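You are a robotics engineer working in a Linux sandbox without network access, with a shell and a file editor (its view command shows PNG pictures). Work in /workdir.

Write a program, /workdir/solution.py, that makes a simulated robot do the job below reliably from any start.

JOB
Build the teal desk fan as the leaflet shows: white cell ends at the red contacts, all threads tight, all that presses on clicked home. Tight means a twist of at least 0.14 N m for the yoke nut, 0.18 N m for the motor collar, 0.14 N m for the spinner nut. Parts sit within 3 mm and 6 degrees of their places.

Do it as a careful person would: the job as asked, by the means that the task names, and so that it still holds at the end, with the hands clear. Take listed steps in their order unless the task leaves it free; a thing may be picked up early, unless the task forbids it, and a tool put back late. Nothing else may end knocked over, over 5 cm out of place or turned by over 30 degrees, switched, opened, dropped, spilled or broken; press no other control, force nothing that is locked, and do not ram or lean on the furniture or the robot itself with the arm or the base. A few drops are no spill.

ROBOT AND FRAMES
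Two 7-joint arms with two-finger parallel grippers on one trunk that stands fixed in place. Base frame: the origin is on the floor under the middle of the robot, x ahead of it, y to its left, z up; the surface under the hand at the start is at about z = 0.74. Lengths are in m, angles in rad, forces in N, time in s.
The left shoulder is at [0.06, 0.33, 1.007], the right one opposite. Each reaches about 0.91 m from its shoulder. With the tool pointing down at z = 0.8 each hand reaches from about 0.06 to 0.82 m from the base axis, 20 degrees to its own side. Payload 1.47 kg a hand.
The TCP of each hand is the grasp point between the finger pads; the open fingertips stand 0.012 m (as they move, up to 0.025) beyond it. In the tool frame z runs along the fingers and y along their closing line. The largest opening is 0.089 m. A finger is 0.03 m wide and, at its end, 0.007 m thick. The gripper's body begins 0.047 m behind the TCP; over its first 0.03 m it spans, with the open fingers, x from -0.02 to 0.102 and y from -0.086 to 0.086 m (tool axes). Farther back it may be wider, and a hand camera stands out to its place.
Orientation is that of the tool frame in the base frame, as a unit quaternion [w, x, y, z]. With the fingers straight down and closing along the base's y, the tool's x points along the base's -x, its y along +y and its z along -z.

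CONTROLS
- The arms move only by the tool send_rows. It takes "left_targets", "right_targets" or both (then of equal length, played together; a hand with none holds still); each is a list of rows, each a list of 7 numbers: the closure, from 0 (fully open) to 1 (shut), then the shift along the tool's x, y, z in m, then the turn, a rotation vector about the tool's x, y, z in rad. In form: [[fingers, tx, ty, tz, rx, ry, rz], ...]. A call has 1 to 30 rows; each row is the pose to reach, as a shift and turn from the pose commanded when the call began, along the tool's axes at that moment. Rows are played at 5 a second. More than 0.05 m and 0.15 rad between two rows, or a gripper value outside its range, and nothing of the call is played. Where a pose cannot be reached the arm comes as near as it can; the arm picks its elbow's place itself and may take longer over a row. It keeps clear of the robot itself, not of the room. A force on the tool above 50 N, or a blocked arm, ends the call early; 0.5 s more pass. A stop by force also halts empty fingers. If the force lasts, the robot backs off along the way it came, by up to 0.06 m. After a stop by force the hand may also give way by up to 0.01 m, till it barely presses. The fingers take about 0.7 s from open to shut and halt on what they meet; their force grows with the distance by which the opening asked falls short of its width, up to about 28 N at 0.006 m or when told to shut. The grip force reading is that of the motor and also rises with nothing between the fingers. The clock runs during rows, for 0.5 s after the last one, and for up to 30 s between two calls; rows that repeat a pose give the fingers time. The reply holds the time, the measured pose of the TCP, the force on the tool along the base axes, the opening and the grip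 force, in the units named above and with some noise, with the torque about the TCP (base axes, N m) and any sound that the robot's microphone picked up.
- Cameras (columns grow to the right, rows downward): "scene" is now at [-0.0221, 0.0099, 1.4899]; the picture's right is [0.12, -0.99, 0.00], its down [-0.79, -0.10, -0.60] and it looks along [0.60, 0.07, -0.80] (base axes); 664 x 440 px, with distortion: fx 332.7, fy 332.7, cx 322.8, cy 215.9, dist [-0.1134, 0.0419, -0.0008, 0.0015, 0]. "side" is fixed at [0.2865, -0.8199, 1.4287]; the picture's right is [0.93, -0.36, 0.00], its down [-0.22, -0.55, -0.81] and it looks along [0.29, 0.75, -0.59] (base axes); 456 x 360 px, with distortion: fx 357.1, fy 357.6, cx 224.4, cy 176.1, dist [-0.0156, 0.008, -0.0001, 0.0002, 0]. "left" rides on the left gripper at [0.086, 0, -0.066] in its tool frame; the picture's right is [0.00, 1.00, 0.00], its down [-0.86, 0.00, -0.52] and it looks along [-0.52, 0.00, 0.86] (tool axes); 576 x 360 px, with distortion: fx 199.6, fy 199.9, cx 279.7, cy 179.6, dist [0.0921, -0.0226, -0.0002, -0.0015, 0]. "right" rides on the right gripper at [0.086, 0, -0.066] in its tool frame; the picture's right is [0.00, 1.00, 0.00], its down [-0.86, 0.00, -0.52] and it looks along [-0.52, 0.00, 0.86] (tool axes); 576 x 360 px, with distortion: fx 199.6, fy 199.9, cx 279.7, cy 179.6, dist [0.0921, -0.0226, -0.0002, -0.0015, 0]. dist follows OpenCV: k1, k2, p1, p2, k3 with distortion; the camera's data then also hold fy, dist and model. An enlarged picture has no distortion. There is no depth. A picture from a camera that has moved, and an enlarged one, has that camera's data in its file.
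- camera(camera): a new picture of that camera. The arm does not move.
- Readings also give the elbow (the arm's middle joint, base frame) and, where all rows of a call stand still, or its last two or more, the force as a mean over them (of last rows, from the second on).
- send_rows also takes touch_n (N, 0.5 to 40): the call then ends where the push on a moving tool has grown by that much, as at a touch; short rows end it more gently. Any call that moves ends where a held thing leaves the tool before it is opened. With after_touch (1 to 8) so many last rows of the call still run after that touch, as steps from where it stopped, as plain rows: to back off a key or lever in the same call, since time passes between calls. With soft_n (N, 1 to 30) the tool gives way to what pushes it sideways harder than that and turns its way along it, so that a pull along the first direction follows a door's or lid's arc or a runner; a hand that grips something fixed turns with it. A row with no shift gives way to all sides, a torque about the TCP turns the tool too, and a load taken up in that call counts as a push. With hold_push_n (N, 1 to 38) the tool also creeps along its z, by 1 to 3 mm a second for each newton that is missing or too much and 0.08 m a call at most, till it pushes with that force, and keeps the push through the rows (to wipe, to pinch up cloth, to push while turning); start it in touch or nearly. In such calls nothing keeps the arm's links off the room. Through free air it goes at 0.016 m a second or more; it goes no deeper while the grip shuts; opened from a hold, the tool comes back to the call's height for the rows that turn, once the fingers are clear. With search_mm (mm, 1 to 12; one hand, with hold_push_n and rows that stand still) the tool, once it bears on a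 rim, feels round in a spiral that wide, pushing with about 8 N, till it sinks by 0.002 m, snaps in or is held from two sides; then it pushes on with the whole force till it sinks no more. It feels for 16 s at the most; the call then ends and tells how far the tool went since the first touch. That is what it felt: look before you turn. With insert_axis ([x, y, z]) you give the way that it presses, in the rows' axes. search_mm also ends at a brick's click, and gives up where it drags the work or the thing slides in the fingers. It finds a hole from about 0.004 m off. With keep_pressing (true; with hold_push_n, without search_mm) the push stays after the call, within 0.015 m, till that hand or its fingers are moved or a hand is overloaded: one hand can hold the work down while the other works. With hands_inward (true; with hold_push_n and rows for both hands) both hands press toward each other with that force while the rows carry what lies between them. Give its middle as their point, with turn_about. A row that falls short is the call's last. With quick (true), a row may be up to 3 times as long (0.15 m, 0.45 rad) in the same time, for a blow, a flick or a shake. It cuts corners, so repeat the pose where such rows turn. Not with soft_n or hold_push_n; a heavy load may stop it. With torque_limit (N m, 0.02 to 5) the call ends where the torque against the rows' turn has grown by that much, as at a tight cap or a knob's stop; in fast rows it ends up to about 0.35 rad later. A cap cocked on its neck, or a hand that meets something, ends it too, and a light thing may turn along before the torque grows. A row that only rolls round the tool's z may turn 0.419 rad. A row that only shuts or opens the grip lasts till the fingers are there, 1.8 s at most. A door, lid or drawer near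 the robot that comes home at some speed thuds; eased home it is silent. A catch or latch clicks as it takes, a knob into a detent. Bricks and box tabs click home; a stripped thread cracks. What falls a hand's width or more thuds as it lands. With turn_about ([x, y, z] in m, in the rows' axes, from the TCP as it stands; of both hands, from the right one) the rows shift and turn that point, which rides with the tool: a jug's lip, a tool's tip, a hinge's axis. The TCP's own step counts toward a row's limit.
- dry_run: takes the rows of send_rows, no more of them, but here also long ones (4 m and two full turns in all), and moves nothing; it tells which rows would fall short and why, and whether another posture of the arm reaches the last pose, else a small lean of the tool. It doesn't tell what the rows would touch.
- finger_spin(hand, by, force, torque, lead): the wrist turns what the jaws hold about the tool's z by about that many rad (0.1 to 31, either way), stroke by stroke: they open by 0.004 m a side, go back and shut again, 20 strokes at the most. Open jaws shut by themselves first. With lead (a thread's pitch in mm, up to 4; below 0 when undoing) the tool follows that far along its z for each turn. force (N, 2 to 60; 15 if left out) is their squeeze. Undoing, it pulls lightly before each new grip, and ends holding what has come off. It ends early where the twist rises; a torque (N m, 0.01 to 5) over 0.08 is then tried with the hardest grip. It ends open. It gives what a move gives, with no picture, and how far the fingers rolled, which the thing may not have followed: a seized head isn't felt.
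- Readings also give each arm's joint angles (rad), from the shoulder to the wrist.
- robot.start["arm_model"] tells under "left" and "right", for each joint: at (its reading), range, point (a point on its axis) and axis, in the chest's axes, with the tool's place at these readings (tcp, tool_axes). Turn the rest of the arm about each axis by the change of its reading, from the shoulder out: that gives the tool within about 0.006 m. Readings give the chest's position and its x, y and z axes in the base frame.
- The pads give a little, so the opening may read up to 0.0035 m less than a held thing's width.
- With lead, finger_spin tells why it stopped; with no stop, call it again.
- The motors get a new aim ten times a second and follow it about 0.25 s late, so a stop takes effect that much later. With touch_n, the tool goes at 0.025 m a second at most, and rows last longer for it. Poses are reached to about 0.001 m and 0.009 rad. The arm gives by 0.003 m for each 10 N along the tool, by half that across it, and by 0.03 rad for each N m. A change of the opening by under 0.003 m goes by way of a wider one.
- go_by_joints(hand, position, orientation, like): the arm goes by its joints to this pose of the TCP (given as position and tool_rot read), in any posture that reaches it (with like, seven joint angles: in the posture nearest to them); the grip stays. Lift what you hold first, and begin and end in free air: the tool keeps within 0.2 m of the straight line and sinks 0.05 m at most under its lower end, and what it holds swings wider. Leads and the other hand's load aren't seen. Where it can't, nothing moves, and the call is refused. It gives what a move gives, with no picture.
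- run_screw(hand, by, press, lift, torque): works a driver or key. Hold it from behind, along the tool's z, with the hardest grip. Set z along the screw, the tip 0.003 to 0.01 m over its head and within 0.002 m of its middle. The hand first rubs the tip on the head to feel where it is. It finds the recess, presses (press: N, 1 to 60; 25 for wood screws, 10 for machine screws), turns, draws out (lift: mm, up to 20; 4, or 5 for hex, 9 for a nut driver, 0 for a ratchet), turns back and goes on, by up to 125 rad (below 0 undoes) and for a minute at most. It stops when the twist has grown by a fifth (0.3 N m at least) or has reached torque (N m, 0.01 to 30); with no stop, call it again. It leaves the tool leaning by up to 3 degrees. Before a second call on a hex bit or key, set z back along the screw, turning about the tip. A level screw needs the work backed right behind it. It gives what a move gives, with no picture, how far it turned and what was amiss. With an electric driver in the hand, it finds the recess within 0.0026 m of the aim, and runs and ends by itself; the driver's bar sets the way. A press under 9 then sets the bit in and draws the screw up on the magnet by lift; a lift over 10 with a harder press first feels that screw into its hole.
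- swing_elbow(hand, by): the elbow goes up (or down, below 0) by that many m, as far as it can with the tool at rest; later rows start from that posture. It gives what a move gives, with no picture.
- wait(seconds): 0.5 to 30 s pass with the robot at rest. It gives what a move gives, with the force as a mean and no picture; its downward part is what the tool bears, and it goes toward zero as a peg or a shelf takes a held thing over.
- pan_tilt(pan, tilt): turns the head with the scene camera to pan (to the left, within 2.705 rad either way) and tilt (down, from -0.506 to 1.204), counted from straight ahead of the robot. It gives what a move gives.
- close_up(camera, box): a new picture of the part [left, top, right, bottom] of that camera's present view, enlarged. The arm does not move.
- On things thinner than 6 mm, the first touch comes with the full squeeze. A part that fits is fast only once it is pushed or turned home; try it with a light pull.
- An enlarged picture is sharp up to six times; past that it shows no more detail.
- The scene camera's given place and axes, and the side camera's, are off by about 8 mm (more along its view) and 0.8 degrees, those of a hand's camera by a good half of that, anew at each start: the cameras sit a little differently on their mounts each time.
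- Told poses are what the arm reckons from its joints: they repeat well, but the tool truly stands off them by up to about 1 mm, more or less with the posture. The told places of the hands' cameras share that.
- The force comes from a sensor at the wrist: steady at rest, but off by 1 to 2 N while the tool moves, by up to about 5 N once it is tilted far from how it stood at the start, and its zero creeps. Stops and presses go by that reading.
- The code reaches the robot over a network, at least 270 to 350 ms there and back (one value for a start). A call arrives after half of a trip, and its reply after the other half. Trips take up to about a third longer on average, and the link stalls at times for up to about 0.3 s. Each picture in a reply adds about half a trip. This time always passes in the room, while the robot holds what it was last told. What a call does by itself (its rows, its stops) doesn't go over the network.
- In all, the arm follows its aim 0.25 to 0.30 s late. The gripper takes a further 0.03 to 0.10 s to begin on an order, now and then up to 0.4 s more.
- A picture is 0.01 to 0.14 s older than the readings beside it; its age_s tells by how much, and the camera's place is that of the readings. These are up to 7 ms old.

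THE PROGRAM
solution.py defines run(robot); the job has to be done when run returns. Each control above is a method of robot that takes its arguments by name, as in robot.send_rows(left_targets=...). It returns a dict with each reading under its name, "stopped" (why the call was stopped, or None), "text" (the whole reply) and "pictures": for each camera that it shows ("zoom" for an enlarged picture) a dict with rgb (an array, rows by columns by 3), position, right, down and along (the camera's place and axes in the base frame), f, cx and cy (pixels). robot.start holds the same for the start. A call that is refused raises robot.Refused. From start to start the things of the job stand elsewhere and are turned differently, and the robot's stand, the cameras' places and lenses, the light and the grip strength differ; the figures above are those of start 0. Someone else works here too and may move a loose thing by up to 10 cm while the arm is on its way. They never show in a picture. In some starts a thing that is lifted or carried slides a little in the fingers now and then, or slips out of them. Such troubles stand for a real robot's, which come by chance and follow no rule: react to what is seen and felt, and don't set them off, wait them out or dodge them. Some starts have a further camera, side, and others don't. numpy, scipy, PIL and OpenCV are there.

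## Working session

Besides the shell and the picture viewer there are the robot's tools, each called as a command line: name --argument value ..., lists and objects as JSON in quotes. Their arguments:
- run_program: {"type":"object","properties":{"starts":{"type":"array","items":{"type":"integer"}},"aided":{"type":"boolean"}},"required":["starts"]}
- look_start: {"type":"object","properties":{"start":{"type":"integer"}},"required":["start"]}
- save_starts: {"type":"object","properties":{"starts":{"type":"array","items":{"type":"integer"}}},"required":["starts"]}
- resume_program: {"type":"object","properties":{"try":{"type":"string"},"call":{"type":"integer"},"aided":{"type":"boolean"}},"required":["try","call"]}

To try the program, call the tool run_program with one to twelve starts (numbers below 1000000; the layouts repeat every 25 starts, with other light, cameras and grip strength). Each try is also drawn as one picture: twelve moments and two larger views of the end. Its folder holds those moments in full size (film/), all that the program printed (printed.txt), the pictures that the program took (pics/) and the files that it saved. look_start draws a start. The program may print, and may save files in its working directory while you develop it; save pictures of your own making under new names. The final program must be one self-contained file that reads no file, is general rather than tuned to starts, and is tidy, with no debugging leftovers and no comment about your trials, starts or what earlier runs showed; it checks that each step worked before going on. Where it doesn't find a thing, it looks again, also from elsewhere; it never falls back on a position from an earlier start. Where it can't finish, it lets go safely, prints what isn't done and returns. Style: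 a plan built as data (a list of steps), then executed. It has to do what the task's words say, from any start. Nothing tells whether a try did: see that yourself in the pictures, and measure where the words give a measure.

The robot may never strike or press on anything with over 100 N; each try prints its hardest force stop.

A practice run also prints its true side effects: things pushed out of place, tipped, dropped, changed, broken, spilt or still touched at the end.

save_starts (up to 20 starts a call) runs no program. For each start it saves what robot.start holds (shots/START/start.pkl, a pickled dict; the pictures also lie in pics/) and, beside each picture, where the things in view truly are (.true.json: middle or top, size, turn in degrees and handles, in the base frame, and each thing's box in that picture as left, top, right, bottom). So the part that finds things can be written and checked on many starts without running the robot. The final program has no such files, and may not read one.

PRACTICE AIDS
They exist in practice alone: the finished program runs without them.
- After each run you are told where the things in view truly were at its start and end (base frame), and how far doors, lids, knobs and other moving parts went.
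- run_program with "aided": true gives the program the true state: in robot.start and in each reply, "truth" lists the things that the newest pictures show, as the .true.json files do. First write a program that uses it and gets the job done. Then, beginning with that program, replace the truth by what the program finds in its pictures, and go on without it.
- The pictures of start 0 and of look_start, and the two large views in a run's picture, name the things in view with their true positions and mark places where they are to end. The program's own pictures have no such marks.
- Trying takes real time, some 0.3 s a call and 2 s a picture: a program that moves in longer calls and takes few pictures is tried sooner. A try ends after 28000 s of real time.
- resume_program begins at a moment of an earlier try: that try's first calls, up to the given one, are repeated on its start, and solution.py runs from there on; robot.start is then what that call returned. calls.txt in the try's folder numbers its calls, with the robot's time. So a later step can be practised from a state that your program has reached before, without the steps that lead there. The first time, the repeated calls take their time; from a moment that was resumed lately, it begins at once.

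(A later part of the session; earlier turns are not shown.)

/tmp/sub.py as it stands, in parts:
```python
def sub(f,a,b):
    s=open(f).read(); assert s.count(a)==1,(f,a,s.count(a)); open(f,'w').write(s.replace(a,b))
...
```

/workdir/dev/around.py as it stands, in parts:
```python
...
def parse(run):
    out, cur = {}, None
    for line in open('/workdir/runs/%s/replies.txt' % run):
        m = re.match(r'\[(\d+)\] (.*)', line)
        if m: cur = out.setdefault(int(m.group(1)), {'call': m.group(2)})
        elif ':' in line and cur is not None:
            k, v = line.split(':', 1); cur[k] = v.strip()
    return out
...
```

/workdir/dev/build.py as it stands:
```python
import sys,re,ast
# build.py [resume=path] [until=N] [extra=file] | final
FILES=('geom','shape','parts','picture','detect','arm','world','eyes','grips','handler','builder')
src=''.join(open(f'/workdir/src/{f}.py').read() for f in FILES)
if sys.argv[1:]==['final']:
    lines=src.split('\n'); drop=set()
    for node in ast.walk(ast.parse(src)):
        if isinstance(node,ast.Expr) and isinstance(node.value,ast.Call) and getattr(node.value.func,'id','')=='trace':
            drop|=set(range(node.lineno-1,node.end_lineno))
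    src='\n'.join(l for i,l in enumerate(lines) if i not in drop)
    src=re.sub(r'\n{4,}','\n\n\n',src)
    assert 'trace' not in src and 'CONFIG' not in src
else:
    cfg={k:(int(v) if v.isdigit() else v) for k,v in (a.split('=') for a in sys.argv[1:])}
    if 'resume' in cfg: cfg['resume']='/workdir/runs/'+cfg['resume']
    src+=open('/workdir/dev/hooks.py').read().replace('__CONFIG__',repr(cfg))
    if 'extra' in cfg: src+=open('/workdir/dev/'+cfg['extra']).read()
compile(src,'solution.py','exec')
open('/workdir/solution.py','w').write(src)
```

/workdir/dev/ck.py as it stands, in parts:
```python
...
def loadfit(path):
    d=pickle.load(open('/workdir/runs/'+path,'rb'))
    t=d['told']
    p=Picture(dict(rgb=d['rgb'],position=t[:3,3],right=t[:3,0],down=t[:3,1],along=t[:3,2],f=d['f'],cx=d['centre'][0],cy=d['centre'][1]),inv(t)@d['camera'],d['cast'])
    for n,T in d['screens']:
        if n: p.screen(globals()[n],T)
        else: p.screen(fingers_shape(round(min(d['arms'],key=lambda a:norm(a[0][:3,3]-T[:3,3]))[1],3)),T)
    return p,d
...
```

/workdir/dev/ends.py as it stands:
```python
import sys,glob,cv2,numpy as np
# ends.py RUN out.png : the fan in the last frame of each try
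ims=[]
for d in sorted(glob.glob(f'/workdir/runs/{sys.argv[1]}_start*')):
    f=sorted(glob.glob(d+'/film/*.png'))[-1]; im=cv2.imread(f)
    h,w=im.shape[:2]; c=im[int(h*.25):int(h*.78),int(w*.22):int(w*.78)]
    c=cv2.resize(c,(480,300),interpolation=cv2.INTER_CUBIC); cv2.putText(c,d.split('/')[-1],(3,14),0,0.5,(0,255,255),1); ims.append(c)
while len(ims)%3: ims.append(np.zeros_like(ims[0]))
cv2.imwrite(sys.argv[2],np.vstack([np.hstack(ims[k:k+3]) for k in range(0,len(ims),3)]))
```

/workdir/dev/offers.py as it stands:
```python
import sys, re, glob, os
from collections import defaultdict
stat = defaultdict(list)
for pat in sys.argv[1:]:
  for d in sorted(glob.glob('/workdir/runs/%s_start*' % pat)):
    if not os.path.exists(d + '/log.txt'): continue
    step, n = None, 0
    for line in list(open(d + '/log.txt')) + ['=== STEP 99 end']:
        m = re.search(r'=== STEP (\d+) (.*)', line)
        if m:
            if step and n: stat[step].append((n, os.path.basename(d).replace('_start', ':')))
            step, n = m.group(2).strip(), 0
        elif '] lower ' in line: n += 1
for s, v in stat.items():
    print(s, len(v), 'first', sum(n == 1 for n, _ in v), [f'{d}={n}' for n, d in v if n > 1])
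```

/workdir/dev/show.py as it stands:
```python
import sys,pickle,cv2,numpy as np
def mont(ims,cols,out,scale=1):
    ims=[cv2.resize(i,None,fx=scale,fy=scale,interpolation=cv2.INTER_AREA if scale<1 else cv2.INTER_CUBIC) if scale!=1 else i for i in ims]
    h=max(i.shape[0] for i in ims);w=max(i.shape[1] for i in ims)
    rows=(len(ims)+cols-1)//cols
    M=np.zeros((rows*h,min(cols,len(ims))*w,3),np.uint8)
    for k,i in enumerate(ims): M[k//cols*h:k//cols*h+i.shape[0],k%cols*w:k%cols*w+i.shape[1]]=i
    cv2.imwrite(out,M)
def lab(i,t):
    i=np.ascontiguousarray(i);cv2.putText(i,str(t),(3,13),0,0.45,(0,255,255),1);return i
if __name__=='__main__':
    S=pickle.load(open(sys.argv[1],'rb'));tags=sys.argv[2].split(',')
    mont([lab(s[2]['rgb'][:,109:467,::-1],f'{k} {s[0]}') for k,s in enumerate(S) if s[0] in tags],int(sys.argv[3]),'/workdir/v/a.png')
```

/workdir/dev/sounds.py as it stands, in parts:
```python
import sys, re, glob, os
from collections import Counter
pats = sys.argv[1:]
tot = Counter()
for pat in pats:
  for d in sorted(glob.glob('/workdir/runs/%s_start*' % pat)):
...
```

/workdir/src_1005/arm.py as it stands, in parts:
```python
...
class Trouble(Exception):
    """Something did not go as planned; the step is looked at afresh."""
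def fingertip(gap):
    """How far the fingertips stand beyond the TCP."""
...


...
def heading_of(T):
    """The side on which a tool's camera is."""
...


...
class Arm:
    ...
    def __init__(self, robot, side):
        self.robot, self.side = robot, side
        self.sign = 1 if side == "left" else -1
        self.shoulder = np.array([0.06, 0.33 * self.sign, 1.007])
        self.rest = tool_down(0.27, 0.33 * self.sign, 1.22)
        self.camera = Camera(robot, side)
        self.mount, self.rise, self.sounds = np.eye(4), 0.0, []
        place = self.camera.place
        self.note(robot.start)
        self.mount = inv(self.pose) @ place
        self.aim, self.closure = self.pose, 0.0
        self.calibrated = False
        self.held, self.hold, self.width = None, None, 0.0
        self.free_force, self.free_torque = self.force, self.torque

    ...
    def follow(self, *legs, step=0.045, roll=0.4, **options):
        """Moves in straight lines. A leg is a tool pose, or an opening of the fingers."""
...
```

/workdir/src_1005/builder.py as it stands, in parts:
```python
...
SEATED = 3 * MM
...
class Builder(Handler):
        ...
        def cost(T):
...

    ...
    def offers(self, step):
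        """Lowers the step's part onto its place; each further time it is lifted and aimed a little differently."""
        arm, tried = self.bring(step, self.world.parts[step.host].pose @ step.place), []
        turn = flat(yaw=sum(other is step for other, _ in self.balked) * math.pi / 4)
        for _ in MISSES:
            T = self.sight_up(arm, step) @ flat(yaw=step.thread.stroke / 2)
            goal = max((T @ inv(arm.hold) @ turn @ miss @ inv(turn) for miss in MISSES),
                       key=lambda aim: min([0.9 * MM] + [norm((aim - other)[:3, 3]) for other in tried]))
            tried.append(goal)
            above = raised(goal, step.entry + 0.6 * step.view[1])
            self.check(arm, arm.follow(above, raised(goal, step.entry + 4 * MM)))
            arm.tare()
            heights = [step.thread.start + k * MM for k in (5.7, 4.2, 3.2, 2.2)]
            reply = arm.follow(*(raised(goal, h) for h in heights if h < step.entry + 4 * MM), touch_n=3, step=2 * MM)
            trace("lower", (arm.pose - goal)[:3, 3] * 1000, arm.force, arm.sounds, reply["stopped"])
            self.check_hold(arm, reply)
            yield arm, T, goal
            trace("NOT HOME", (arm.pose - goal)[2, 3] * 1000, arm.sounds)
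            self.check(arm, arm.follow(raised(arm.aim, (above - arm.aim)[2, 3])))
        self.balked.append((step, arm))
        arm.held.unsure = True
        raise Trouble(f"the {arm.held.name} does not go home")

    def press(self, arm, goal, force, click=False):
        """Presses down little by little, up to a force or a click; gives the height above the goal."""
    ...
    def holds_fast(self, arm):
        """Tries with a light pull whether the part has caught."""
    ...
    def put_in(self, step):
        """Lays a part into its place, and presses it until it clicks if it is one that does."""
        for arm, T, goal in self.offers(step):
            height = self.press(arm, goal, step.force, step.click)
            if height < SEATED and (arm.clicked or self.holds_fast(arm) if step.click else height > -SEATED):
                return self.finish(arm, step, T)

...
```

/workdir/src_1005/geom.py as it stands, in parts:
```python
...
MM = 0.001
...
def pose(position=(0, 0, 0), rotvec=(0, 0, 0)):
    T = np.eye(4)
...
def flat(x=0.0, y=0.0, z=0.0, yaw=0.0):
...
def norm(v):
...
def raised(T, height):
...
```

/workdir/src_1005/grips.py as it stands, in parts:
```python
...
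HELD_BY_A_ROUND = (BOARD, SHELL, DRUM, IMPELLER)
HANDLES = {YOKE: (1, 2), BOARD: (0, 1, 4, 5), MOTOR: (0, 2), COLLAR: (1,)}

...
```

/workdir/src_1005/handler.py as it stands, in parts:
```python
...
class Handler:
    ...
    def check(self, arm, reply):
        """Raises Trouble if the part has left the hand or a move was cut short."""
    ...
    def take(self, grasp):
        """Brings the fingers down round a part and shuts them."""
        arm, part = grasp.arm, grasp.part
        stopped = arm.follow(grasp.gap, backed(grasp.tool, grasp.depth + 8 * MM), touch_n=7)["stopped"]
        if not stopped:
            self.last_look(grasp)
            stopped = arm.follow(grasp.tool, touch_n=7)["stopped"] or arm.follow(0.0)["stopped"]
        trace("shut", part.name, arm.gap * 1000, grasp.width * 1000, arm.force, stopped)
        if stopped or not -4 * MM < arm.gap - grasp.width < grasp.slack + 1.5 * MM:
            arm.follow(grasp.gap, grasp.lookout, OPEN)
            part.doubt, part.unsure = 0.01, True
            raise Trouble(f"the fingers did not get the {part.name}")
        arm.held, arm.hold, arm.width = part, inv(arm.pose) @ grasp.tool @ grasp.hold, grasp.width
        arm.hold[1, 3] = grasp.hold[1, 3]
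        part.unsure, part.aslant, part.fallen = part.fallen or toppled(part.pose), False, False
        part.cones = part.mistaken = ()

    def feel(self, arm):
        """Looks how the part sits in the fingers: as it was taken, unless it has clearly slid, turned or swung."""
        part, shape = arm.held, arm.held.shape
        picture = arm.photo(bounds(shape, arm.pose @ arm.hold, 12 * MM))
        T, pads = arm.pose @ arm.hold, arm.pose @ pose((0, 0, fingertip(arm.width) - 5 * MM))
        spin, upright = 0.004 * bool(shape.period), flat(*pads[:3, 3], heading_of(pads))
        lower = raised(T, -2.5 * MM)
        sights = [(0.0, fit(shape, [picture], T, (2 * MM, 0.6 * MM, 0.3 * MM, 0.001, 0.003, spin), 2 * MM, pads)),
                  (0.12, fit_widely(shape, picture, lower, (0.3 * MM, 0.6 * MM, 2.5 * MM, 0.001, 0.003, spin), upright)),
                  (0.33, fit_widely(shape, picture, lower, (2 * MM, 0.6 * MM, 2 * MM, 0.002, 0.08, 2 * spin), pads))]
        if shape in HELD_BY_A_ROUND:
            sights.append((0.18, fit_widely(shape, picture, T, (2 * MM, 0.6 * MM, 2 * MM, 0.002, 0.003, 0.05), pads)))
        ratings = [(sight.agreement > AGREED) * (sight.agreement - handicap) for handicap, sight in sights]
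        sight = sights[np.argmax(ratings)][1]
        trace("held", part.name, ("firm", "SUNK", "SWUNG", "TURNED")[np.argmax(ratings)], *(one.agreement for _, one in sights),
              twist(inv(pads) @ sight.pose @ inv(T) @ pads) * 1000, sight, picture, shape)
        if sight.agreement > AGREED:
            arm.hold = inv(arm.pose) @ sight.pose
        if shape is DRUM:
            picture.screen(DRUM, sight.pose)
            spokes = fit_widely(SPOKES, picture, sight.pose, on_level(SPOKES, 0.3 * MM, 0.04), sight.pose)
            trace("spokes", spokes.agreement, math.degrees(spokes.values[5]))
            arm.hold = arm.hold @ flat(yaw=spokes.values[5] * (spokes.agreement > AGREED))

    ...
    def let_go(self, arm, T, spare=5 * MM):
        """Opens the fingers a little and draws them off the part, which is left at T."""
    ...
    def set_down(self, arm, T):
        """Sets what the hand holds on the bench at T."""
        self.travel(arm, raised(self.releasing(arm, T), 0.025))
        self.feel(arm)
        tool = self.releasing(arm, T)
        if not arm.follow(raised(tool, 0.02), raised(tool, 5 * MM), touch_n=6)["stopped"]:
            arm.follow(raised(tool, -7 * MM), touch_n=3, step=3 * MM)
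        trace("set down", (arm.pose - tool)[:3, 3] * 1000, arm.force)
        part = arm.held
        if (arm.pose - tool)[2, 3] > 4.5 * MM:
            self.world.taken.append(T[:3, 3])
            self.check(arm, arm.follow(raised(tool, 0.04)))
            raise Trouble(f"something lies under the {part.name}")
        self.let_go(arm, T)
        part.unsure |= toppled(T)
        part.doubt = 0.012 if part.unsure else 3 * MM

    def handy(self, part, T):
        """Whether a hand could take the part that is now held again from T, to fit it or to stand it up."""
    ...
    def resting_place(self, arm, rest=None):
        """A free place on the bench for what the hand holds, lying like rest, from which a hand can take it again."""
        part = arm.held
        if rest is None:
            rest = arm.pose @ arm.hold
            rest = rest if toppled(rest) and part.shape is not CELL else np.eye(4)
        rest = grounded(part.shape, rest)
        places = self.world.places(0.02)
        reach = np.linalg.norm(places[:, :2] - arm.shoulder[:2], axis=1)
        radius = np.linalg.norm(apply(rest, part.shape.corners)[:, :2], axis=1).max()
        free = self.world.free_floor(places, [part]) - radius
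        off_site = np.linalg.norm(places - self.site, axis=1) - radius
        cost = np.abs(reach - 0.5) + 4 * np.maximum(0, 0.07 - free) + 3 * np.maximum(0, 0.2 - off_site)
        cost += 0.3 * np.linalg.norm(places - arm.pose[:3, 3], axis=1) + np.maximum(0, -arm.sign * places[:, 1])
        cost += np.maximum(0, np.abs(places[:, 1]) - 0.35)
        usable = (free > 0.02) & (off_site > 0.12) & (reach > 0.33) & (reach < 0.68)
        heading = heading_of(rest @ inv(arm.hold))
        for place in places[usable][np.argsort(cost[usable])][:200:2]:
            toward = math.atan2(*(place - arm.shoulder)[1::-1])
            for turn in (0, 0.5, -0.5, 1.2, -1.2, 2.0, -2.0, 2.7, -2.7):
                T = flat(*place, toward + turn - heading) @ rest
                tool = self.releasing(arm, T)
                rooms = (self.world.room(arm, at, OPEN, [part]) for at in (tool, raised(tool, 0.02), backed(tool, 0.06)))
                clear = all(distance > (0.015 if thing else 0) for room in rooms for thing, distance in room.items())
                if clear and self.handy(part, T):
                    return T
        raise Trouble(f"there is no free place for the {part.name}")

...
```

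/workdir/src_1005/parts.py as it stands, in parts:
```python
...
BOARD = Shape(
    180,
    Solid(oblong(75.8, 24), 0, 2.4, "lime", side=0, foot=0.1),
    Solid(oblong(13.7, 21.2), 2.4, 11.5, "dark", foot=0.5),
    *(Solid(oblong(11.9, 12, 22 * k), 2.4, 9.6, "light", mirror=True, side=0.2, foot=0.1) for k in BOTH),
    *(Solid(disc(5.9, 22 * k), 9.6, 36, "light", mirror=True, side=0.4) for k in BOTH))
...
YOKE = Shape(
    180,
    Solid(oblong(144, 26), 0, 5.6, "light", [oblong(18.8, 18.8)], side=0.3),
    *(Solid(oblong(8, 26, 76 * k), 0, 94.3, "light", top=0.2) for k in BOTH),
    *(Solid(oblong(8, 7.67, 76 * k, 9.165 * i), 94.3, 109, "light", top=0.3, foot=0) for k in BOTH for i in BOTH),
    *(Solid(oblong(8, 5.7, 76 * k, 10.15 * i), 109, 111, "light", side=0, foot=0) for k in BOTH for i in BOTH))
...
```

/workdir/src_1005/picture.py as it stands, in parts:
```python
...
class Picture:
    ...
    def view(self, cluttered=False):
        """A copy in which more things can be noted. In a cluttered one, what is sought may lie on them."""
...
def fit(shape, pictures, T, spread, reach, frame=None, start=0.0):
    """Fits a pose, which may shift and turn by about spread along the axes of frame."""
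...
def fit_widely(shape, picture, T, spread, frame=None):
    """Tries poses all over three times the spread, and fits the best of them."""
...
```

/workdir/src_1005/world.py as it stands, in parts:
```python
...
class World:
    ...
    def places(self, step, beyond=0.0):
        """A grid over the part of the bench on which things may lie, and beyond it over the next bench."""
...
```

```bash
cd /workdir/src; PYTHONPATH=../dev python - <<'E'
from sub import *
sub('grips.py','''HANDLES = {''','''SLIDES = {YOKE: (2.5, 14.5, 26.5, 35), BOARD: (2.5, 13)}
HANDLES = {''')
sub('handler.py','''        lower = raised(T, -2.5 * MM)
        sights = [(0.0, fit(shape, [picture], T, (2 * MM, 0.6 * MM, 0.3 * MM, 0.001, 0.003, spin), 2 * MM, pads)),
                  (0.12, fit_widely(shape, picture, lower, (0.3 * MM, 0.6 * MM, 2.5 * MM, 0.001, 0.003, spin), upright)),
                  (0.33, fit_widely(shape, picture, lower, (2 * MM, 0.6 * MM, 2 * MM, 0.002, 0.08, 2 * spin), pads))]
''','''        sights = [(0.0, fit(shape, [picture], T, (2 * MM, 0.6 * MM, 0.3 * MM, 0.001, 0.003, spin), 2 * MM, pads))]
        for lower in (raised(T, -slide * MM) for slide in SLIDES.get(shape, [2.5])):
            sights += [(0.12, fit_widely(shape, picture, lower, (0.3 * MM, 0.6 * MM, 2.5 * MM, 0.001, 0.003, spin), upright)),
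                       (0.33, fit_widely(shape, picture, lower, (2 * MM, 0.6 * MM, 2 * MM, 0.002, 0.08, 2 * spin), pads))]
''')
sub('handler.py','''("firm", "SUNK", "SWUNG", "TURNED")[np.argmax(ratings)]''','''{0.0: "firm", 0.12: "SUNK", 0.33: "SWUNG", 0.18: "TURNED"}[sights[np.argmax(ratings)][0]]''')
sub('handler.py','''        """Sets what the hand holds on the bench at T."""
''','''        """Sets what the hand holds on the bench at T. If it touches as early here as elsewhere, it only hangs low."""
''')
sub('handler.py','''        part = arm.held
        if (arm.pose - tool)[2, 3] > 4.5 * MM:
            self.world.taken.append(T[:3, 3])
            self.check(arm, arm.follow(raised(tool, 0.04)))
            raise Trouble(f"something lies under the {part.name}")
        self.let_go(arm, T)
''','''        part, early = arm.held, (arm.pose - tool)[2, 3]
        if early > 4.5 * MM and abs(early - arm.early) > 2.5 * MM:
            arm.early = early
            self.world.taken.append(T[:3, 3])
            self.check(arm, arm.follow(raised(arm.aim, 0.04)))
            raise Trouble(f"something lies under the {part.name}")
        if early > 4.5 * MM:
            part.unsure = True
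            self.world.taken.pop()
        self.let_go(arm, T)
''')
sub('handler.py','''        arm.hold[1, 3] = grasp.hold[1, 3]
''','''        arm.hold[1, 3], arm.early = grasp.hold[1, 3], 0.0
''')
sub('arm.py','''        self.held, self.hold, self.width = None, None, 0.0
''','''        self.held, self.hold, self.width, self.early = None, None, 0.0, 0.0
''')
sub('handler.py','''lying like rest, from which a hand can take it again."""''','''lying like rest; if possible, one that is handy."""''')
sub('handler.py','''        usable = (free > 0.02) & (off_site > 0.12) & (reach > 0.33) & (reach < 0.68)
        heading = heading_of(rest @ inv(arm.hold))
        for place in places[usable][np.argsort(cost[usable])][:200:2]:
''','''        usable = (free > 0.02) & (reach > 0.26) & (reach < 0.72)
        good = usable & (off_site > 0.12) & (reach > 0.33) & (reach < 0.68)
        choices = [(place, some is good) for some in (good, usable) for place in places[some][np.argsort(cost[some])][:200:2]]
        heading = heading_of(rest @ inv(arm.hold))
        for place, choosy in choices:
''')
sub('handler.py','''                if clear and self.handy(part, T):''','''                if clear and (not choosy or self.handy(part, T)):''')
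sub('builder.py','''            above = raised(goal, step.entry + 0.6 * step.view[1])
            self.check(arm, arm.follow(above, raised(goal, step.entry + 4 * MM)))
''','''            self.check(arm, arm.follow(raised(goal, lift), raised(goal, step.entry + 4 * MM)))
''')
sub('builder.py','''        turn = flat(yaw=sum(other is step for other, _ in self.balked) * math.pi / 4)
''','''        turn = flat(yaw=sum(other is step for other, _ in self.balked) * math.pi / 4)
        lift = step.entry + 0.6 * step.view[1]
''')
sub('builder.py','''arm.follow(raised(arm.aim, (above - arm.aim)[2, 3])))''','''arm.follow(raised(arm.eased, lift)))''')
sub('builder.py','''            height = self.press(arm, goal, step.force, step.click)
            if height < SEATED and (arm.clicked or self.holds_fast(arm) if step.click else height > -SEATED):
''','''            height = self.press(arm, goal, step.force, step.click)
            if (arm.clicked or height < SEATED and self.holds_fast(arm)) if step.click else abs(height) < SEATED:
''')
E
cd ../dev; cat hooks.py | head -120; ls ../runs/037_start136/ | head -30; grep -n "^\[30[0-9]\]\|^ *30[0-9]" ../runs/037_start136/calls.txt | head
```

```text
# ---- development only ----
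import os, pickle, time, json, traceback
np.set_printoptions(precision=2, suppress=True, linewidth=200)
DEV = dict(calls=0, clock=0.0, n=0, t0=time.time())
CONFIG = __CONFIG__
LOG = open('log.txt', 'w')


def trace(*a):
    pic = next((x for x in a if isinstance(x, Picture)), None)
    sight = next((x for x in a if isinstance(x, Fit)), None)
    shape = next((x for x in a if isinstance(x, Shape)), None)
    tag = ''
    if a[0] == 'SWUNG' and np.abs(a[1] - a[2]).max() < 0.25:
        return
    if a[0] == 'VIEWS':
        DEV['n'] += 1
        tag = f"#{DEV['n']}"
        os.makedirs('fits', exist_ok=True)
        for k, p in enumerate(a[-1]):
            cv2.imwrite(f"fits/{DEV['n']:03d}_views_{a[1]}_{k}.jpg", p.rgb[..., ::-1].astype(np.uint8))
        Saver(open(f"fits/{DEV['n']:03d}_views.pkl", 'wb')).dump(
            (DEV['builder'].world, a[1:5], [dict(rgb=p.rgb.astype(np.uint8), told=p.told, camera=p.camera, f=p.f, centre=p.centre, cast=p.cast,
                                                 fingers=inv(p.screens[0][1])) for p in a[-1]]))
        a = a[:-2]
    if a[0] == 'CHANGES':
        if any(x[-1] > 80 for x in a[2]) and any(p.pose is None for p in DEV['builder'].world.parts.values()):
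            DEV['n'] += 1
            tag = f"#{DEV['n']}"
            os.makedirs('fits', exist_ok=True)
            im = pic.rgb[..., ::-1].astype(np.uint8).copy()
            im[a[-1] > 0.7, 2] = 255
            cv2.imwrite(f"fits/{DEV['n']:03d}_changes.jpg", im)
        a = a[:-1]
    if pic is not None and sight is not None and a[0] != 'seen':
        DEV['n'] += 1
        tag = f"#{DEV['n']}"
        os.makedirs('fits', exist_ok=True)
        im = cv2.resize(pic.rgb[..., ::-1].astype(np.uint8), None, fx=1.5, fy=1.5, interpolation=cv2.INTER_CUBIC)
        view = sight.views[0]
        to_camera = inv(pic.camera) @ sight.pose
        if len(view.points):
            good = (np.abs(view.misses(to_camera)) < 1.5 * max(1, 0.25 * MM / view.grain)) & (view.weight > 0)
            for p, ok in zip(pic.pixels(apply(to_camera, view.points)), good):
                q = ((p + 0.5) * 1.5 - 0.5) * 16
                cv2.circle(im, (int(q[0]), int(q[1])), 12, (0, 255, 255) if ok else (255, 0, 255), -1, cv2.LINE_AA, 4)
        cv2.putText(im, f'{tag} {a[0]} {a[1]}', (4, 16), 0, 0.55, (0, 255, 255), 1)
        cv2.imwrite(f"fits/{DEV['n']:03d}_{a[0]}_{a[1]}.jpg", im, [1, 92])
        names = {v: k for k, v in globals().items() if isinstance(v, Shape)}
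        pickle.dump(dict(rgb=pic.rgb.astype(np.uint8), told=pic.told, camera=pic.camera, f=pic.f, centre=pic.centre, cast=pic.cast,
                         pose=sight.pose, shape=names.get(shape), call=DEV['calls'],
                         screens=[(next((n for s, n in names.items() if s.solids is solids), None), inv(b)) for solids, b in pic.screens],
                         arms=[(x.pose, x.gap) for x in DEV['builder'].arms]),
                    open(f"fits/{DEV['n']:03d}.pkl", 'wb'))
    words = [f'{x:.2f}' if isinstance(x, float) else str(x) for x in a if not isinstance(x, (Picture, Fit, Shape))]
    LOG.write(f"[{DEV['calls']} {DEV['clock']:.0f}s] {' '.join(words)} {tag}\n")
    LOG.flush()


class Counted:
    def __init__(self, robot):
        self.robot, self.Refused = robot, robot.Refused
        self.start = robot.start

    def __getattr__(self, name):
        def call(**kw):
            DEV['calls'] += 1
            if DEV['calls'] > 1400 or time.time() - DEV['t0'] > 3300:
                raise KeyboardInterrupt('too long')
            reply = getattr(self.robot, name)(**kw)
            DEV['clock'] = reply.get('clock', DEV['clock'])
            DEV['reply'] = reply
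            with open('replies.txt', 'a') as f:
                f.write(f"[{DEV['calls']}] {name} {({k: v for k, v in kw.items() if 'targets' not in k})} {[(len(v), np.round(v[-1], 4).tolist()) for k, v in kw.items() if 'targets' in k]}\n{reply['text']}\n")
            if reply.get('truth'):
                DEV['truth'] = reply['truth']
            return reply
        return call


class Saver(pickle.Pickler):
    def persistent_id(self, x):
        if isinstance(x, Counted):
            return 'robot'
        if isinstance(x, Shape):
            return next(k for k, v in globals().items() if v is x)
        if isinstance(x, Step):
            return str(PLAN.index(x))
        if isinstance(x, type) and globals().get(x.__name__) is x:
            return x.__name__
        return None


class Loader(pickle.Unpickler):
    def persistent_load(self, k):
        return DEV['robot'] if k == 'robot' else PLAN[int(k)] if k.isdigit() else globals()[k]


def checkpoint(builder, number):
    view = builder.eyes.survey_view
    if view is not None:
        view.rgb = view.smooth = view.taken = None
        view.clues, view.screens = {}, []
    Saver(open(f'ck_{number}.pkl', 'wb')).dump((builder.__dict__, number, DEV['calls']))
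    trace('CHECKPOINT', number, 'call', DEV['calls'], 'real', round(time.time() - DEV['t0']))


_init, _carry_out, _clear = Builder.__init__, Builder.carry_out, Builder.clear_hands


def dev_init(builder, robot):
    _init(builder, robot)
    DEV['builder'], DEV['first'] = builder, 0
    if CONFIG.get('resume'):
        state, DEV['first'], DEV['calls'] = Loader(open(CONFIG['resume'], 'rb')).load()
        builder.__dict__.update(state)
        builder.__dict__.setdefault('balked', [])
        DEV['first'] = CONFIG.get('first', DEV['first'])
calls.txt
ck_0.pkl
ck_1.pkl
ck_10.pkl
ck_11.pkl
ck_2.pkl
ck_3.pkl
ck_4.pkl
ck_5.pkl
ck_6.pkl
ck_7.pkl
ck_8.pkl
ck_9.pkl
ck_99.pkl
film
film.png
fits
log.txt
pics
printed.txt
replies.txt
solution.py
300:300 514.4 s send_rows
301:301 514.7 s close_up
302:302 517.7 s go_by_joints
303:303 518.0 s close_up
304:304 521.0 s go_by_joints
305:305 521.5 s close_up
306:306 525.4 s send_rows
307:307 525.8 s close_up
308:308 529.0 s send_rows
309:309 530.5 s send_rows
```

```bash
cd /workdir/dev; cat > t.py <<'E'
import sys,glob,re; sys.argv=sys.argv[:1]
from ck import *
for name,shape,w in (('yoke',YOKE,8),('board',BOARD,49.7)):
    out=[]
    for f in sorted(glob.glob('/workdir/runs/03[467]_start*/log.txt')):
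        run=f.split('/')[-2]; fresh=False
        for l in open(f):
            if f'] shut {name}' in l: fresh=True; width=float(l.split()[5])*MM
            if f'] held {name}' in l and fresh:
                fresh=False
                pic,d=loadfit(f'{run}/fits/{int(l.split("#")[-1]):03d}.pkl')
                k=int(np.argmin([norm(a[0][:3,3]-d['pose'][:3,3]) for a in d['arms']])); hand=d['arms'][k][0]
                T=d['pose']; pads=hand@pose((0,0,fingertip(width)-5*MM)); upright=flat(*pads[:3,3],heading_of(pads))
                a=[fit_widely(shape,pic,raised(T,-s*MM),(0.3*MM,0.6*MM,2.5*MM,0.001,0.003,0.004),upright) for s in SLIDES[shape][1:]]
                best=max(a,key=lambda x:x.agreement)
                out.append((round(best.agreement-float(l.split()[5]),2),run,l.split()[4],float(l.split()[5]),round(1000*(T-best.pose)[2,3],1)))
    print(name,len(out),sorted(out)[-7:])
E
python t.py; grep CHECKPOINT ../runs/037_start136/log.txt | tail -3
```

```text
yoke 60 [(-0.1, '034_start119', 'firm', 0.7, np.float64(7.3)), (-0.1, '036_start119', 'SUNK', 0.68, np.float64(5.8)), (-0.1, '036_start119', 'firm', 0.69, np.float64(6.9)), (-0.09, '034_start119', 'SUNK', 0.69, np.float64(6.1)), (0.06, '034_start121', 'firm', 0.82, np.float64(1.3)), (0.16, '037_start137', 'SUNK', 0.45, np.float64(5.7)), (0.25, '037_start136', 'firm', 0.52, np.float64(24.2))]
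board 42 [(-0.24, '034_start122', 'firm', 0.7, np.float64(3.6)), (-0.22, '036_start118', 'firm', 0.67, np.float64(4.2)), (-0.17, '037_start139', 'firm', 0.68, np.float64(6.9)), (-0.14, '034_start118', 'firm', 0.6, np.float64(6.4)), (-0.13, '037_start136', 'SUNK', 0.6, np.float64(4.4)), (0.0, '034_start122', 'firm', 0.74, np.float64(0.7)), (0.24, '037_start133', 'SWUNG', 0.31, np.float64(11.3))]
[272 472s] CHECKPOINT 10 call 272 real 809 
[302 514s] CHECKPOINT 11 call 302 real 902 
[409 658s] CHECKPOINT 99 call 409 real 1281 
```

```bash
cd /workdir/dev; grep -n "held board\|shut board" -A3 ../runs/037_start133/log.txt | cut -c1-150 | head -24; grep "held yoke" -A8 ../runs/037_start137/log.txt | cut -c1-150 | head -24; python build.py resume=037_start136/ck_11.pkl until=13
```

```text
161:[184 330s] shut board 5.90 5.90 [-0.3 -0.2  0.3] None 
162:[190 340s] held board SWUNG 0.31 0.30 0.62 0.49 [ -5.47   1.59  -2.8   -0.14 -63.92  -5.79] #44
163-[192 344s] set down [ 0.15 -0.02 -1.01] [-0.2 -0.5  0. ] 
164-[197 352s] spot board 0.95 #45
165-[199 355s] last look board 0.83 1.00 [ 0.11  0.04  0.    0.    0.   -0.21] #46
166:[201 359s] shut board 50.00 49.70 [ 0.  -0.7  0. ] None 
167:[205 364s] held board firm 0.69 0.75 0.77 0.76 [-0.2   0.75 -0.54  0.06 -0.08  1.46] #47
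168-[206 364s] locate base 0.74 0.60 [-1.   -3.46  0.    0.    0.    3.73] 0.95 #48
169-[208 370s] lower [ 0.22 -0.28  4.14] [-0.1 -0.5 -0.3] [] stopped in row 6 (right hand): the force on the tool changed by as much as was asked; the
170-[209 371s] press 3.44 [ 0.02 -0.58  2.54] [-0.5 -0.8  0.3] [] 
[368 628s] held yoke SUNK 0.45 0.80 0.90 [ 1.43  1.15  0.51  1.58 -1.45 -9.42] #97
[369 628s] locate shell 0.66 0.63 [-0.75 -0.4   0.    0.    0.   -2.79] 1.38 #98
[371 635s] lower [ 0.55 -0.24  2.3 ] [0.2 0.3 0.5] [] None 
[372 636s] press 1.39 [ 0.15 -0.24  0.5 ] [ 0.1  0.3 -0.3] [] 
[373 638s] press 0.66 [ 0.35 -0.24  1.  ] [-0.2 -0.3 -0.5] [] 
[374 639s] press -0.05 [ 0.35 -0.24 -0.1 ] [0.  0.2 0. ] [] 
[375 640s] press -0.81 [ 0.35 -0.24 -0.1 ] [ 0.1 -0.1 -0.3] [] 
[376 641s] press -1.54 [ 0.55 -0.34 -0.8 ] [-0.1  0.3  1.4] [] 
[377 642s] press -2.44 [ 0.55 -0.34 -0.9 ] [ 0.  -0.1  2.9] [] 
```

resume_program --try "037_start136" --call 302

```text
start 136: the program ran to its end; ended at 733 s after 97 calls; force stops 0; side effects: none; picture: runs/038_start136/film.png
truly, at the start (base frame, m): desk fan base middle [0.588, 0.1, 0.75], turned -90.0 degrees; steel weight middle [0.449, -0.232, 0.75], turned -144.0 degrees; steel weight middle [0.719, -0.007, 0.75], turned 39.0 degrees; fan yoke middle [0.738, -0.272, 0.795], turned -62.0 degrees; fan drum middle [0.672, 0.263, 0.766], turned 173.0 degrees; fan motor middle [0.732, -0.138, 0.767], turned 131.0 degrees; desk fan impeller middle [0.47, 0.457, 0.749], turned 157.0 degrees; fan cell middle [0.613, -0.12, 0.749], turned 76.0 degrees; fan cell middle [0.597, -0.019, 0.749], turned -51.0 degrees; dial board middle [0.39, -0.093, 0.758], turned -34.0 degrees; base shell middle [0.407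, 0.162, 0.765], turned 70.0 degrees; control knob middle [0.539, 0.214, 0.747], turned 179.0 degrees; control knob middle [0.626, -0.204, 0.747], turned 32.0 degrees; yoke nut middle [0.694, 0.147, 0.748], turned 165.0 degrees; pivot clip middle [0.522, -0.235, 0.747], turned -61.0 degrees; pivot clip middle [0.618, -0.31, 0.747], turned 74.0 degrees
truly, at the end (base frame, m): desk fan base middle [0.413, -0.014, 0.75], turned -91.0 degrees; steel weight middle [0.428, 0.038, 0.754], turned -91.0 degrees; steel weight middle [0.427, -0.065, 0.754], turned -91.0 degrees; fan yoke middle [0.428, -0.014, 0.829], turned -91.0 degrees; fan drum middle [0.672, 0.263, 0.766], turned 173.0 degrees; fan motor middle [0.732, -0.138, 0.767], turned 131.0 degrees; desk fan impeller middle [0.47, 0.457, 0.749], turned 157.0 degrees; fan cell middle [0.409, -0.014, 0.758], turned -90.0 degrees; fan cell middle [0.443, -0.014, 0.757], turned -91.0 degrees; dial board middle [0.371, -0.013, 0.767], turned -90.0 degrees; base shell middle [0.413, -0.014, 0.772], turned -91.0 degrees; control knob middle [0.371, 0.009, 0.783], turned -166.0 degrees; control knob middle [0.371, -0.035, 0.783], turned -179.0 degrees; yoke nut middle [0.427, -0.014, 0.788], turned -81.0 degrees; pivot clip middle [0.522, -0.235, 0.747], turned -61.0 degrees; pivot clip middle [0.618, -0.31, 0.747], turned 74.0 degrees
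Not done: drum, clip, clip, motor, motor collar, impeller, spinner nut, yoke square on the shell, grille, cap.
calls 399 real 1384 cpu 5
```

```bash
cd /workdir/dev; awk '/=== STEP 11/,/=== STEP 12/' ../runs/038_start136/log.txt | cut -c1-150 | head -40; python offers.py 037; python sounds.py 037 | cut -c1-200; python ends.py 037 /workdir/v/ends.png
```

```text
[302 0s] === STEP 11 yoke 
[304 521s] CHANGES 5.46 [(337, 267, 11, 11, 98.0), (390, 195, 13, 12, 128.0)] 
[306 525s] spot yoke 0.93 #1
[306 525s] spot motor 0.63 #2
[306 525s] spot clip1 0.87 #3
[306 525s] spot clip2 0.91 #4
[308 530s] last look yoke 0.76 1.00 [ 0.16 -0.07  0.    0.    0.   -0.27] #5
[310 535s] shut yoke 8.00 8.00 [-0.4  0.2  0.5] None 
[313 539s] held yoke SUNK 0.38 0.53 0.55 0.54 0.63 0.72 0.76 0.68 0.64 [ 1.67 -0.12 23.99 -0.01 -2.85 -8.69] #6
[314 539s] locate shell 0.55 0.64 [-0.09  0.14  0.    0.    0.    4.28] 1.22 #7
[316 547s] lower [0.09 0.56 4.12] [-0.6  0.7  1. ] [] stopped in row 15 (right hand): the force on the tool changed by as much as was asked; the comma
[317 548s] press 3.31 [0.49 0.26 4.12] [-1.3  1.3  2.2] [] 
[318 550s] press 2.38 [0.49 0.16 3.82] [-0.9  1.3  2.3] [] 
[319 551s] press 1.44 [-0.01 -0.24  1.92] [-0.5  0.7  0.2] [] 
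[320 552s] press 0.71 [ 0.19 -0.04  1.02] [-0.5  0.7  1. ] [] 
[321 553s] press -0.10 [0.69 0.26 0.72] [-1.3  0.6  2.8] [] 
[322 554s] press -1.09 [0.29 0.36 0.72] [-1.1  0.9  2.7] [] 
[323 555s] press -2.07 [-0.01  0.56 -0.08] [-0.9  0.7  3.5] ['snap'] 
[324 556s] press -3.13 [ 0.09  0.76 -0.18] [-1.5 -0.1  6. ] ['snap'] 
[324 556s] height -0.18 
[328 561s] locate yoke 0.72 0.95 [-0.66 -0.9   0.    0.    0.   -3.82] 1.10 #8
[328 561s] after yoke [   0.66   14.9    27.3     0.      0.   3137.77] ['snap'] 
[328 561s] CHECKPOINT 12 call 328 real 971 
[328 561s] === STEP 12 yoke nut 
weight 24 first 24 []
cell 24 first 24 []
dial board 12 first 12 []
shell 12 first 12 []
knob 24 first 24 []
yoke 12 first 11 ['037:136=7']
yoke nut 11 first 10 ['037:133=2']
drum 11 first 11 []
clip 22 first 21 ['037:133=2']
motor 11 first 11 []
motor collar 11 first 11 []
impeller 11 first 11 []
spinner nut 11 first 11 []
grille 11 first 11 []
cap 11 first 11 []
('5 cell', 'snap') 12; ('6 cell', 'snap') 12; ('7 dial board', 'snap') 12; ('8 shell', 'snap') 12; ('9 knob', 'snap') 12; ('10 knob', 'snap') 12; ('14 clip', 'snap') 11; ('15 clip', 'snap') 11; ('21 g
```

View /workdir/v/ends.png

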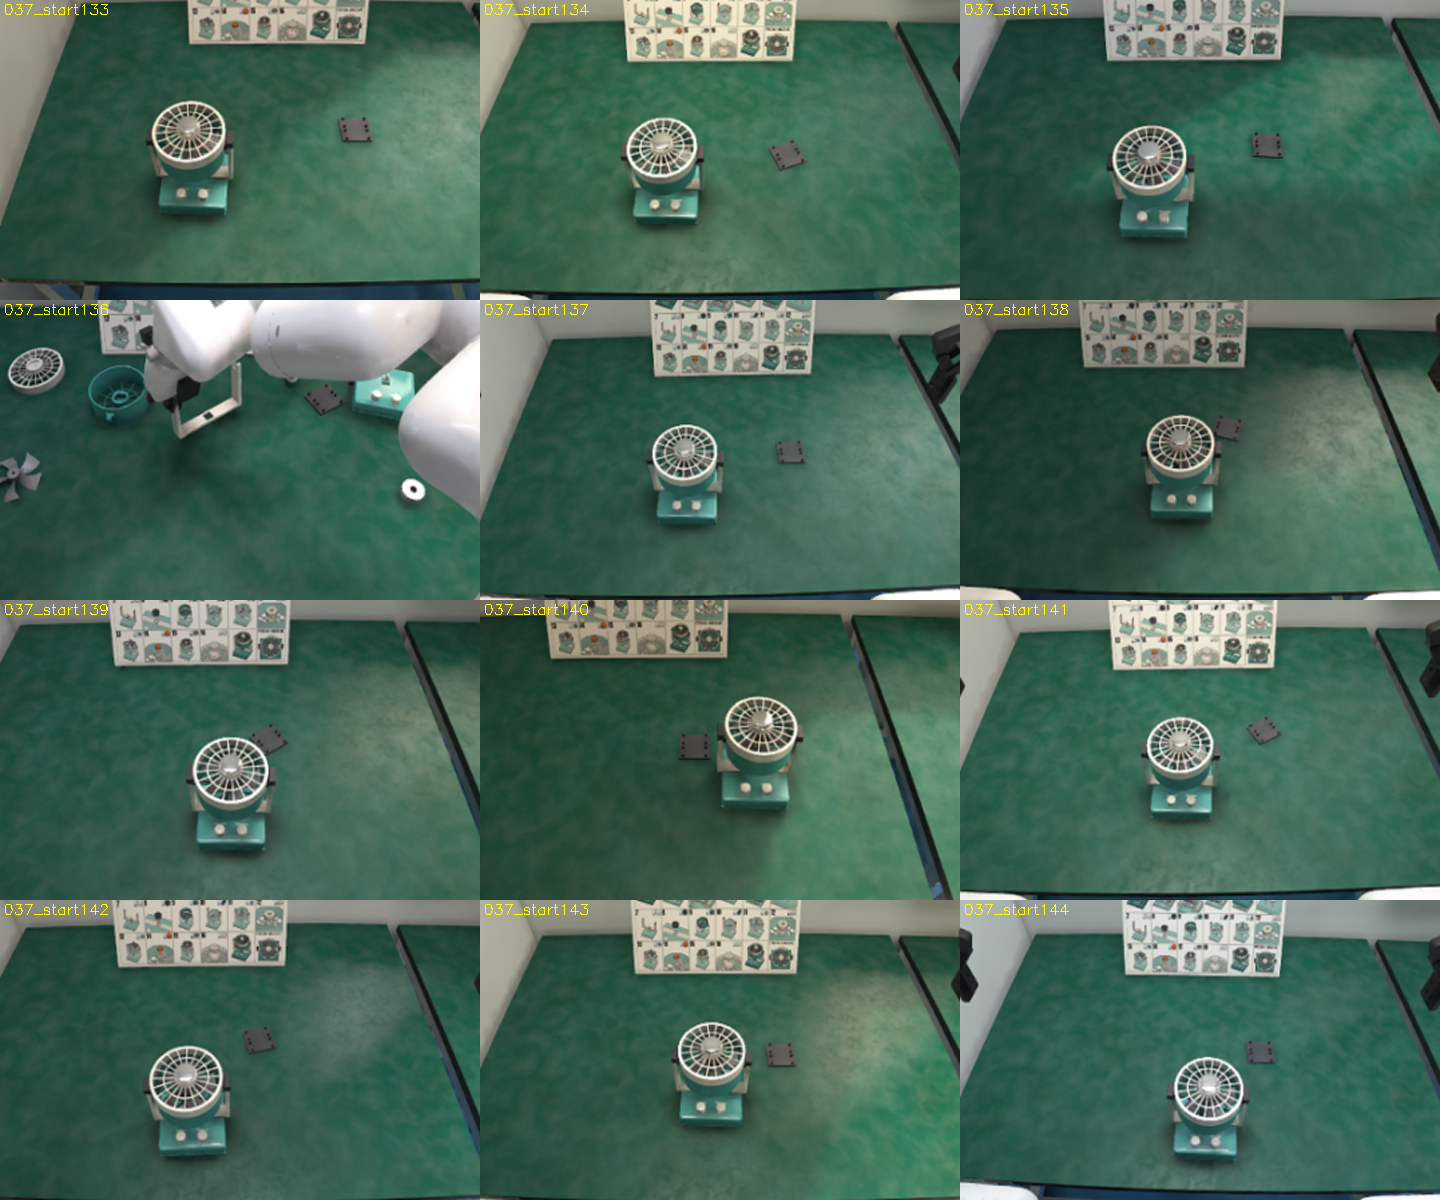

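```bash
cd /workdir/dev; python sounds.py 037 | cut -c190-700; for s in 137 142 141; do echo == $s; awk '/=== STEP 3 /,/=== STEP 5 /' ../runs/037_start$s/log.txt | grep -E "shut|held|TROUBLE|set down|after|STEP|found|on_mat|on_things" | cut -c1-130 | head -22; done; grep -h "slipped out" ../runs/03[3467]*/log.txt | awk '{print $5}' | sed 's/[12]//' | sort | uniq -c
```

```text
 11; ('21 grille', 'snap') 11; ('22 cap', 'snap') 11; 
== 137
[72 181s] === STEP 3 weight 
[73 181s] REFUSED [ 0.65  0.2   0.04  2.33 -0.02  0.62  0.71] [-0.   -0.71  0.    1.89 -0.    1.97 -0.  ] it found no way there; n
[93 210s] shut weight1 64.00 64.00 [0.1 0.3 0.3] None 
[95 214s] TROUBLE the weight1 has slipped out of the fingers  
[114 240s] shut weight2 64.00 64.00 [-0.1  0.   0. ] None 
[119 249s] held weight2 firm 0.92 0.92 0.93 [-0.08  1.3  -0.25  0.74  3.17 -8.72] #37
[132 265s] after weight2 [  -50.91    14.3      4.      -0.      -0.   -3141.25] [] 
[132 265s] === STEP 4 weight 
[141 283s] shut weight1 64.00 64.00 [0.3 0.2 0.1] None 
[143 286s] TROUBLE the weight1 has slipped out of the fingers  
[163 315s] shut weight1 64.00 64.00 [0.5 0.2 0.3] None 
[166 318s] REFUSED [ 0.85  0.21  0.02  2.73  1.59 -0.99 -0.24] [ 0.54  0.7   0.    1.27 -0.32  1.37 -0.96] it found no way there; 
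[170 326s] held weight1 firm 0.86 0.79 0.95 [  1.76   1.14  -0.45  -0.14 -11.07   1.16] #52
[172 330s] set down [ 0.46  0.3  -0.62] [0.1 0.1 0.1] 
[180 343s] shut weight1 64.00 64.00 [-0.1  0.3  0.1] None 
[184 349s] held weight1 firm 0.84 0.83 0.85 [ 0.66  1.29 -0.31  0.41 -0.96 -5.57] #58
[197 365s] after weight1 [  52.24   14.12    4.      0.      0.   3139.8 ] [] 
[197 365s] === STEP 5 cell 
== 142
[80 189s] === STEP 3 weight 
[88 202s] shut weight1 64.00 64.00 [-0.1 -0.1  0.1] None 
[91 206s] TROUBLE the weight1 has slipped out of the fingers  
[111 234s] shut weight1 64.00 64.00 [-0.1  0.   0.4] None 
[114 239s] TROUBLE the weight1 has slipped out of the fingers  
[133 266s] shut weight2 64.00 64.00 [-0.1  0.1  0.2] None 
[137 272s] held weight2 firm 0.93 0.94 0.94 [ 0.05  0.33 -0.51  0.43  1.58 -5.62] #59
[149 287s] after weight2 [ -51.96   13.26    4.      0.      0.   3132.6 ] [] 
[149 287s] === STEP 4 weight 
[157 302s] shut weight1 64.00 64.00 [-0.9 -0.7  5.8] None 
[160 305s] REFUSED [ 0.96  0.57 -0.01  1.49 -0.34  1.55 -0.57] [ 0.85  0.42  0.    2.12  1.56 -0.63 -0.86] it found no way there; 
[162 308s] REFUSED [ 0.88  0.5   0.02  1.8   0.59  0.46 -0.7 ] [ 0.85  0.42  0.    2.12  1.56 -0.63 -0.86] it found no way there; 
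[166 314s] held weight1 firm 0.82 0.86 0.83 [-0.85 -0.01 -0.08 -0.2  -2.76  2.97] #66
[168 318s] set down [ 0.05 -0.12 -1.04] [-0.2  1.2  0.4] 
[177 333s] shut weight1 64.00 64.00 [-0.5  0.5  0.6] None 
[181 338s] held weight1 firm 0.84 0.84 0.96 [ 0.86 -0.06 -0.45  0.15 -5.57 -1.32] #71
[193 353s] after weight1 [52.26 13.44  4.    0.    0.   -4.6 ] [] 
[193 353s] === STEP 5 cell 
== 141
[71 176s] === STEP 3 weight 
[79 189s] shut weight2 63.90 64.00 [-1.3  0.3 -0.5] None 
[83 195s] held weight2 firm 0.91 0.91 0.92 [-0.94  0.54 -0.5  -0.25  2.17  2.95] #22
[95 211s] after weight2 [  -52.29    14.31     4.      -0.      -0.   -3139.9 ] [] 
[95 211s] === STEP 4 weight 
[103 225s] shut weight1 63.90 64.00 [-0.5  0.  -0.2] None 
[105 228s] TROUBLE the weight1 has slipped out of the fingers  
[124 255s] shut weight1 63.90 64.00 [-0.5  0.2 -0.5] None 
[129 262s] held weight1 firm 0.94 0.94 0.95 [-0.31  0.63 -0.55 -0.11  1.31  2.32] #39
[141 278s] after weight1 [  51.74   14.2     4.      0.      0.   3138.98] [] 
[141 278s] === STEP 5 cell 
      3 base
      4 cell
      1 drum
      4 grille
      2 impeller
      2 knob
      2 motor
      2 nut
      1 shell
      9 weight
```

```bash
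cd /workdir/dev; python - <<'E'
s=open('build.py').read()
s=s.replace("    src=re.sub(r'\\n{4,}'","    src=src.replace(' as refusal:',':')\n    src=re.sub(r'\\n{4,}'")
open('build.py','w').write(s)
E
cat > lint.py <<'E'
import ast,re,collections
src=open('/workdir/solution.py').read(); tree=ast.parse(src)
loads=collections.Counter(n.id for n in ast.walk(tree) if isinstance(n,ast.Name) and isinstance(n.ctx,ast.Load))
attrs=collections.Counter(n.attr for n in ast.walk(tree) if isinstance(n,ast.Attribute) and isinstance(n.ctx,ast.Load))
strings={n.value for n in ast.walk(tree) if isinstance(n,ast.Constant) and isinstance(n.value,str)}
for n in tree.body:
    if isinstance(n,(ast.Import,ast.ImportFrom)):
        for a in n.names:
            if not loads[(a.asname or a.name)]: print('import',a.name)
    if isinstance(n,ast.Assign):
        for t in ast.walk(n):
            if isinstance(t,ast.Name) and isinstance(t.ctx,ast.Store) and t.id.isupper() and not loads[t.id]: print('const',t.id)
for f in ast.walk(tree):
    if isinstance(f,ast.FunctionDef):
        if not loads[f.name] and not attrs[f.name] and f.name not in strings and not f.name.startswith('__'): print('func',f.name)
        st={n.id for n in ast.walk(f) if isinstance(n,ast.Name) and isinstance(n.ctx,ast.Store)}|{a.arg for a in f.args.args}
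        ld={n.id for n in ast.walk(f) if isinstance(n,ast.Name) and isinstance(n.ctx,ast.Load)}
        for v in st-ld-{'_','self'}: print('local',f.name,v)
        for h in ast.walk(f):
            if isinstance(h,ast.ExceptHandler) and h.name and h.name not in ld: print('except',h.name)
for n in ast.walk(tree):
    if isinstance(n,ast.Attribute) and isinstance(n.ctx,ast.Store) and not attrs[n.attr]: print('attr',n.attr)
print('long lines',[(i+1,len(l)) for i,l in enumerate(src.split('\n')) if len(l)>130])
E
python build.py final; python lint.py; python build.py; cp -r ../src ../src_1210
```

```text
func run
local edges eye
local feel part
long lines [(859, 135), (1321, 139), (1628, 134), (1752, 133), (2024, 133), (2095, 131)]
```

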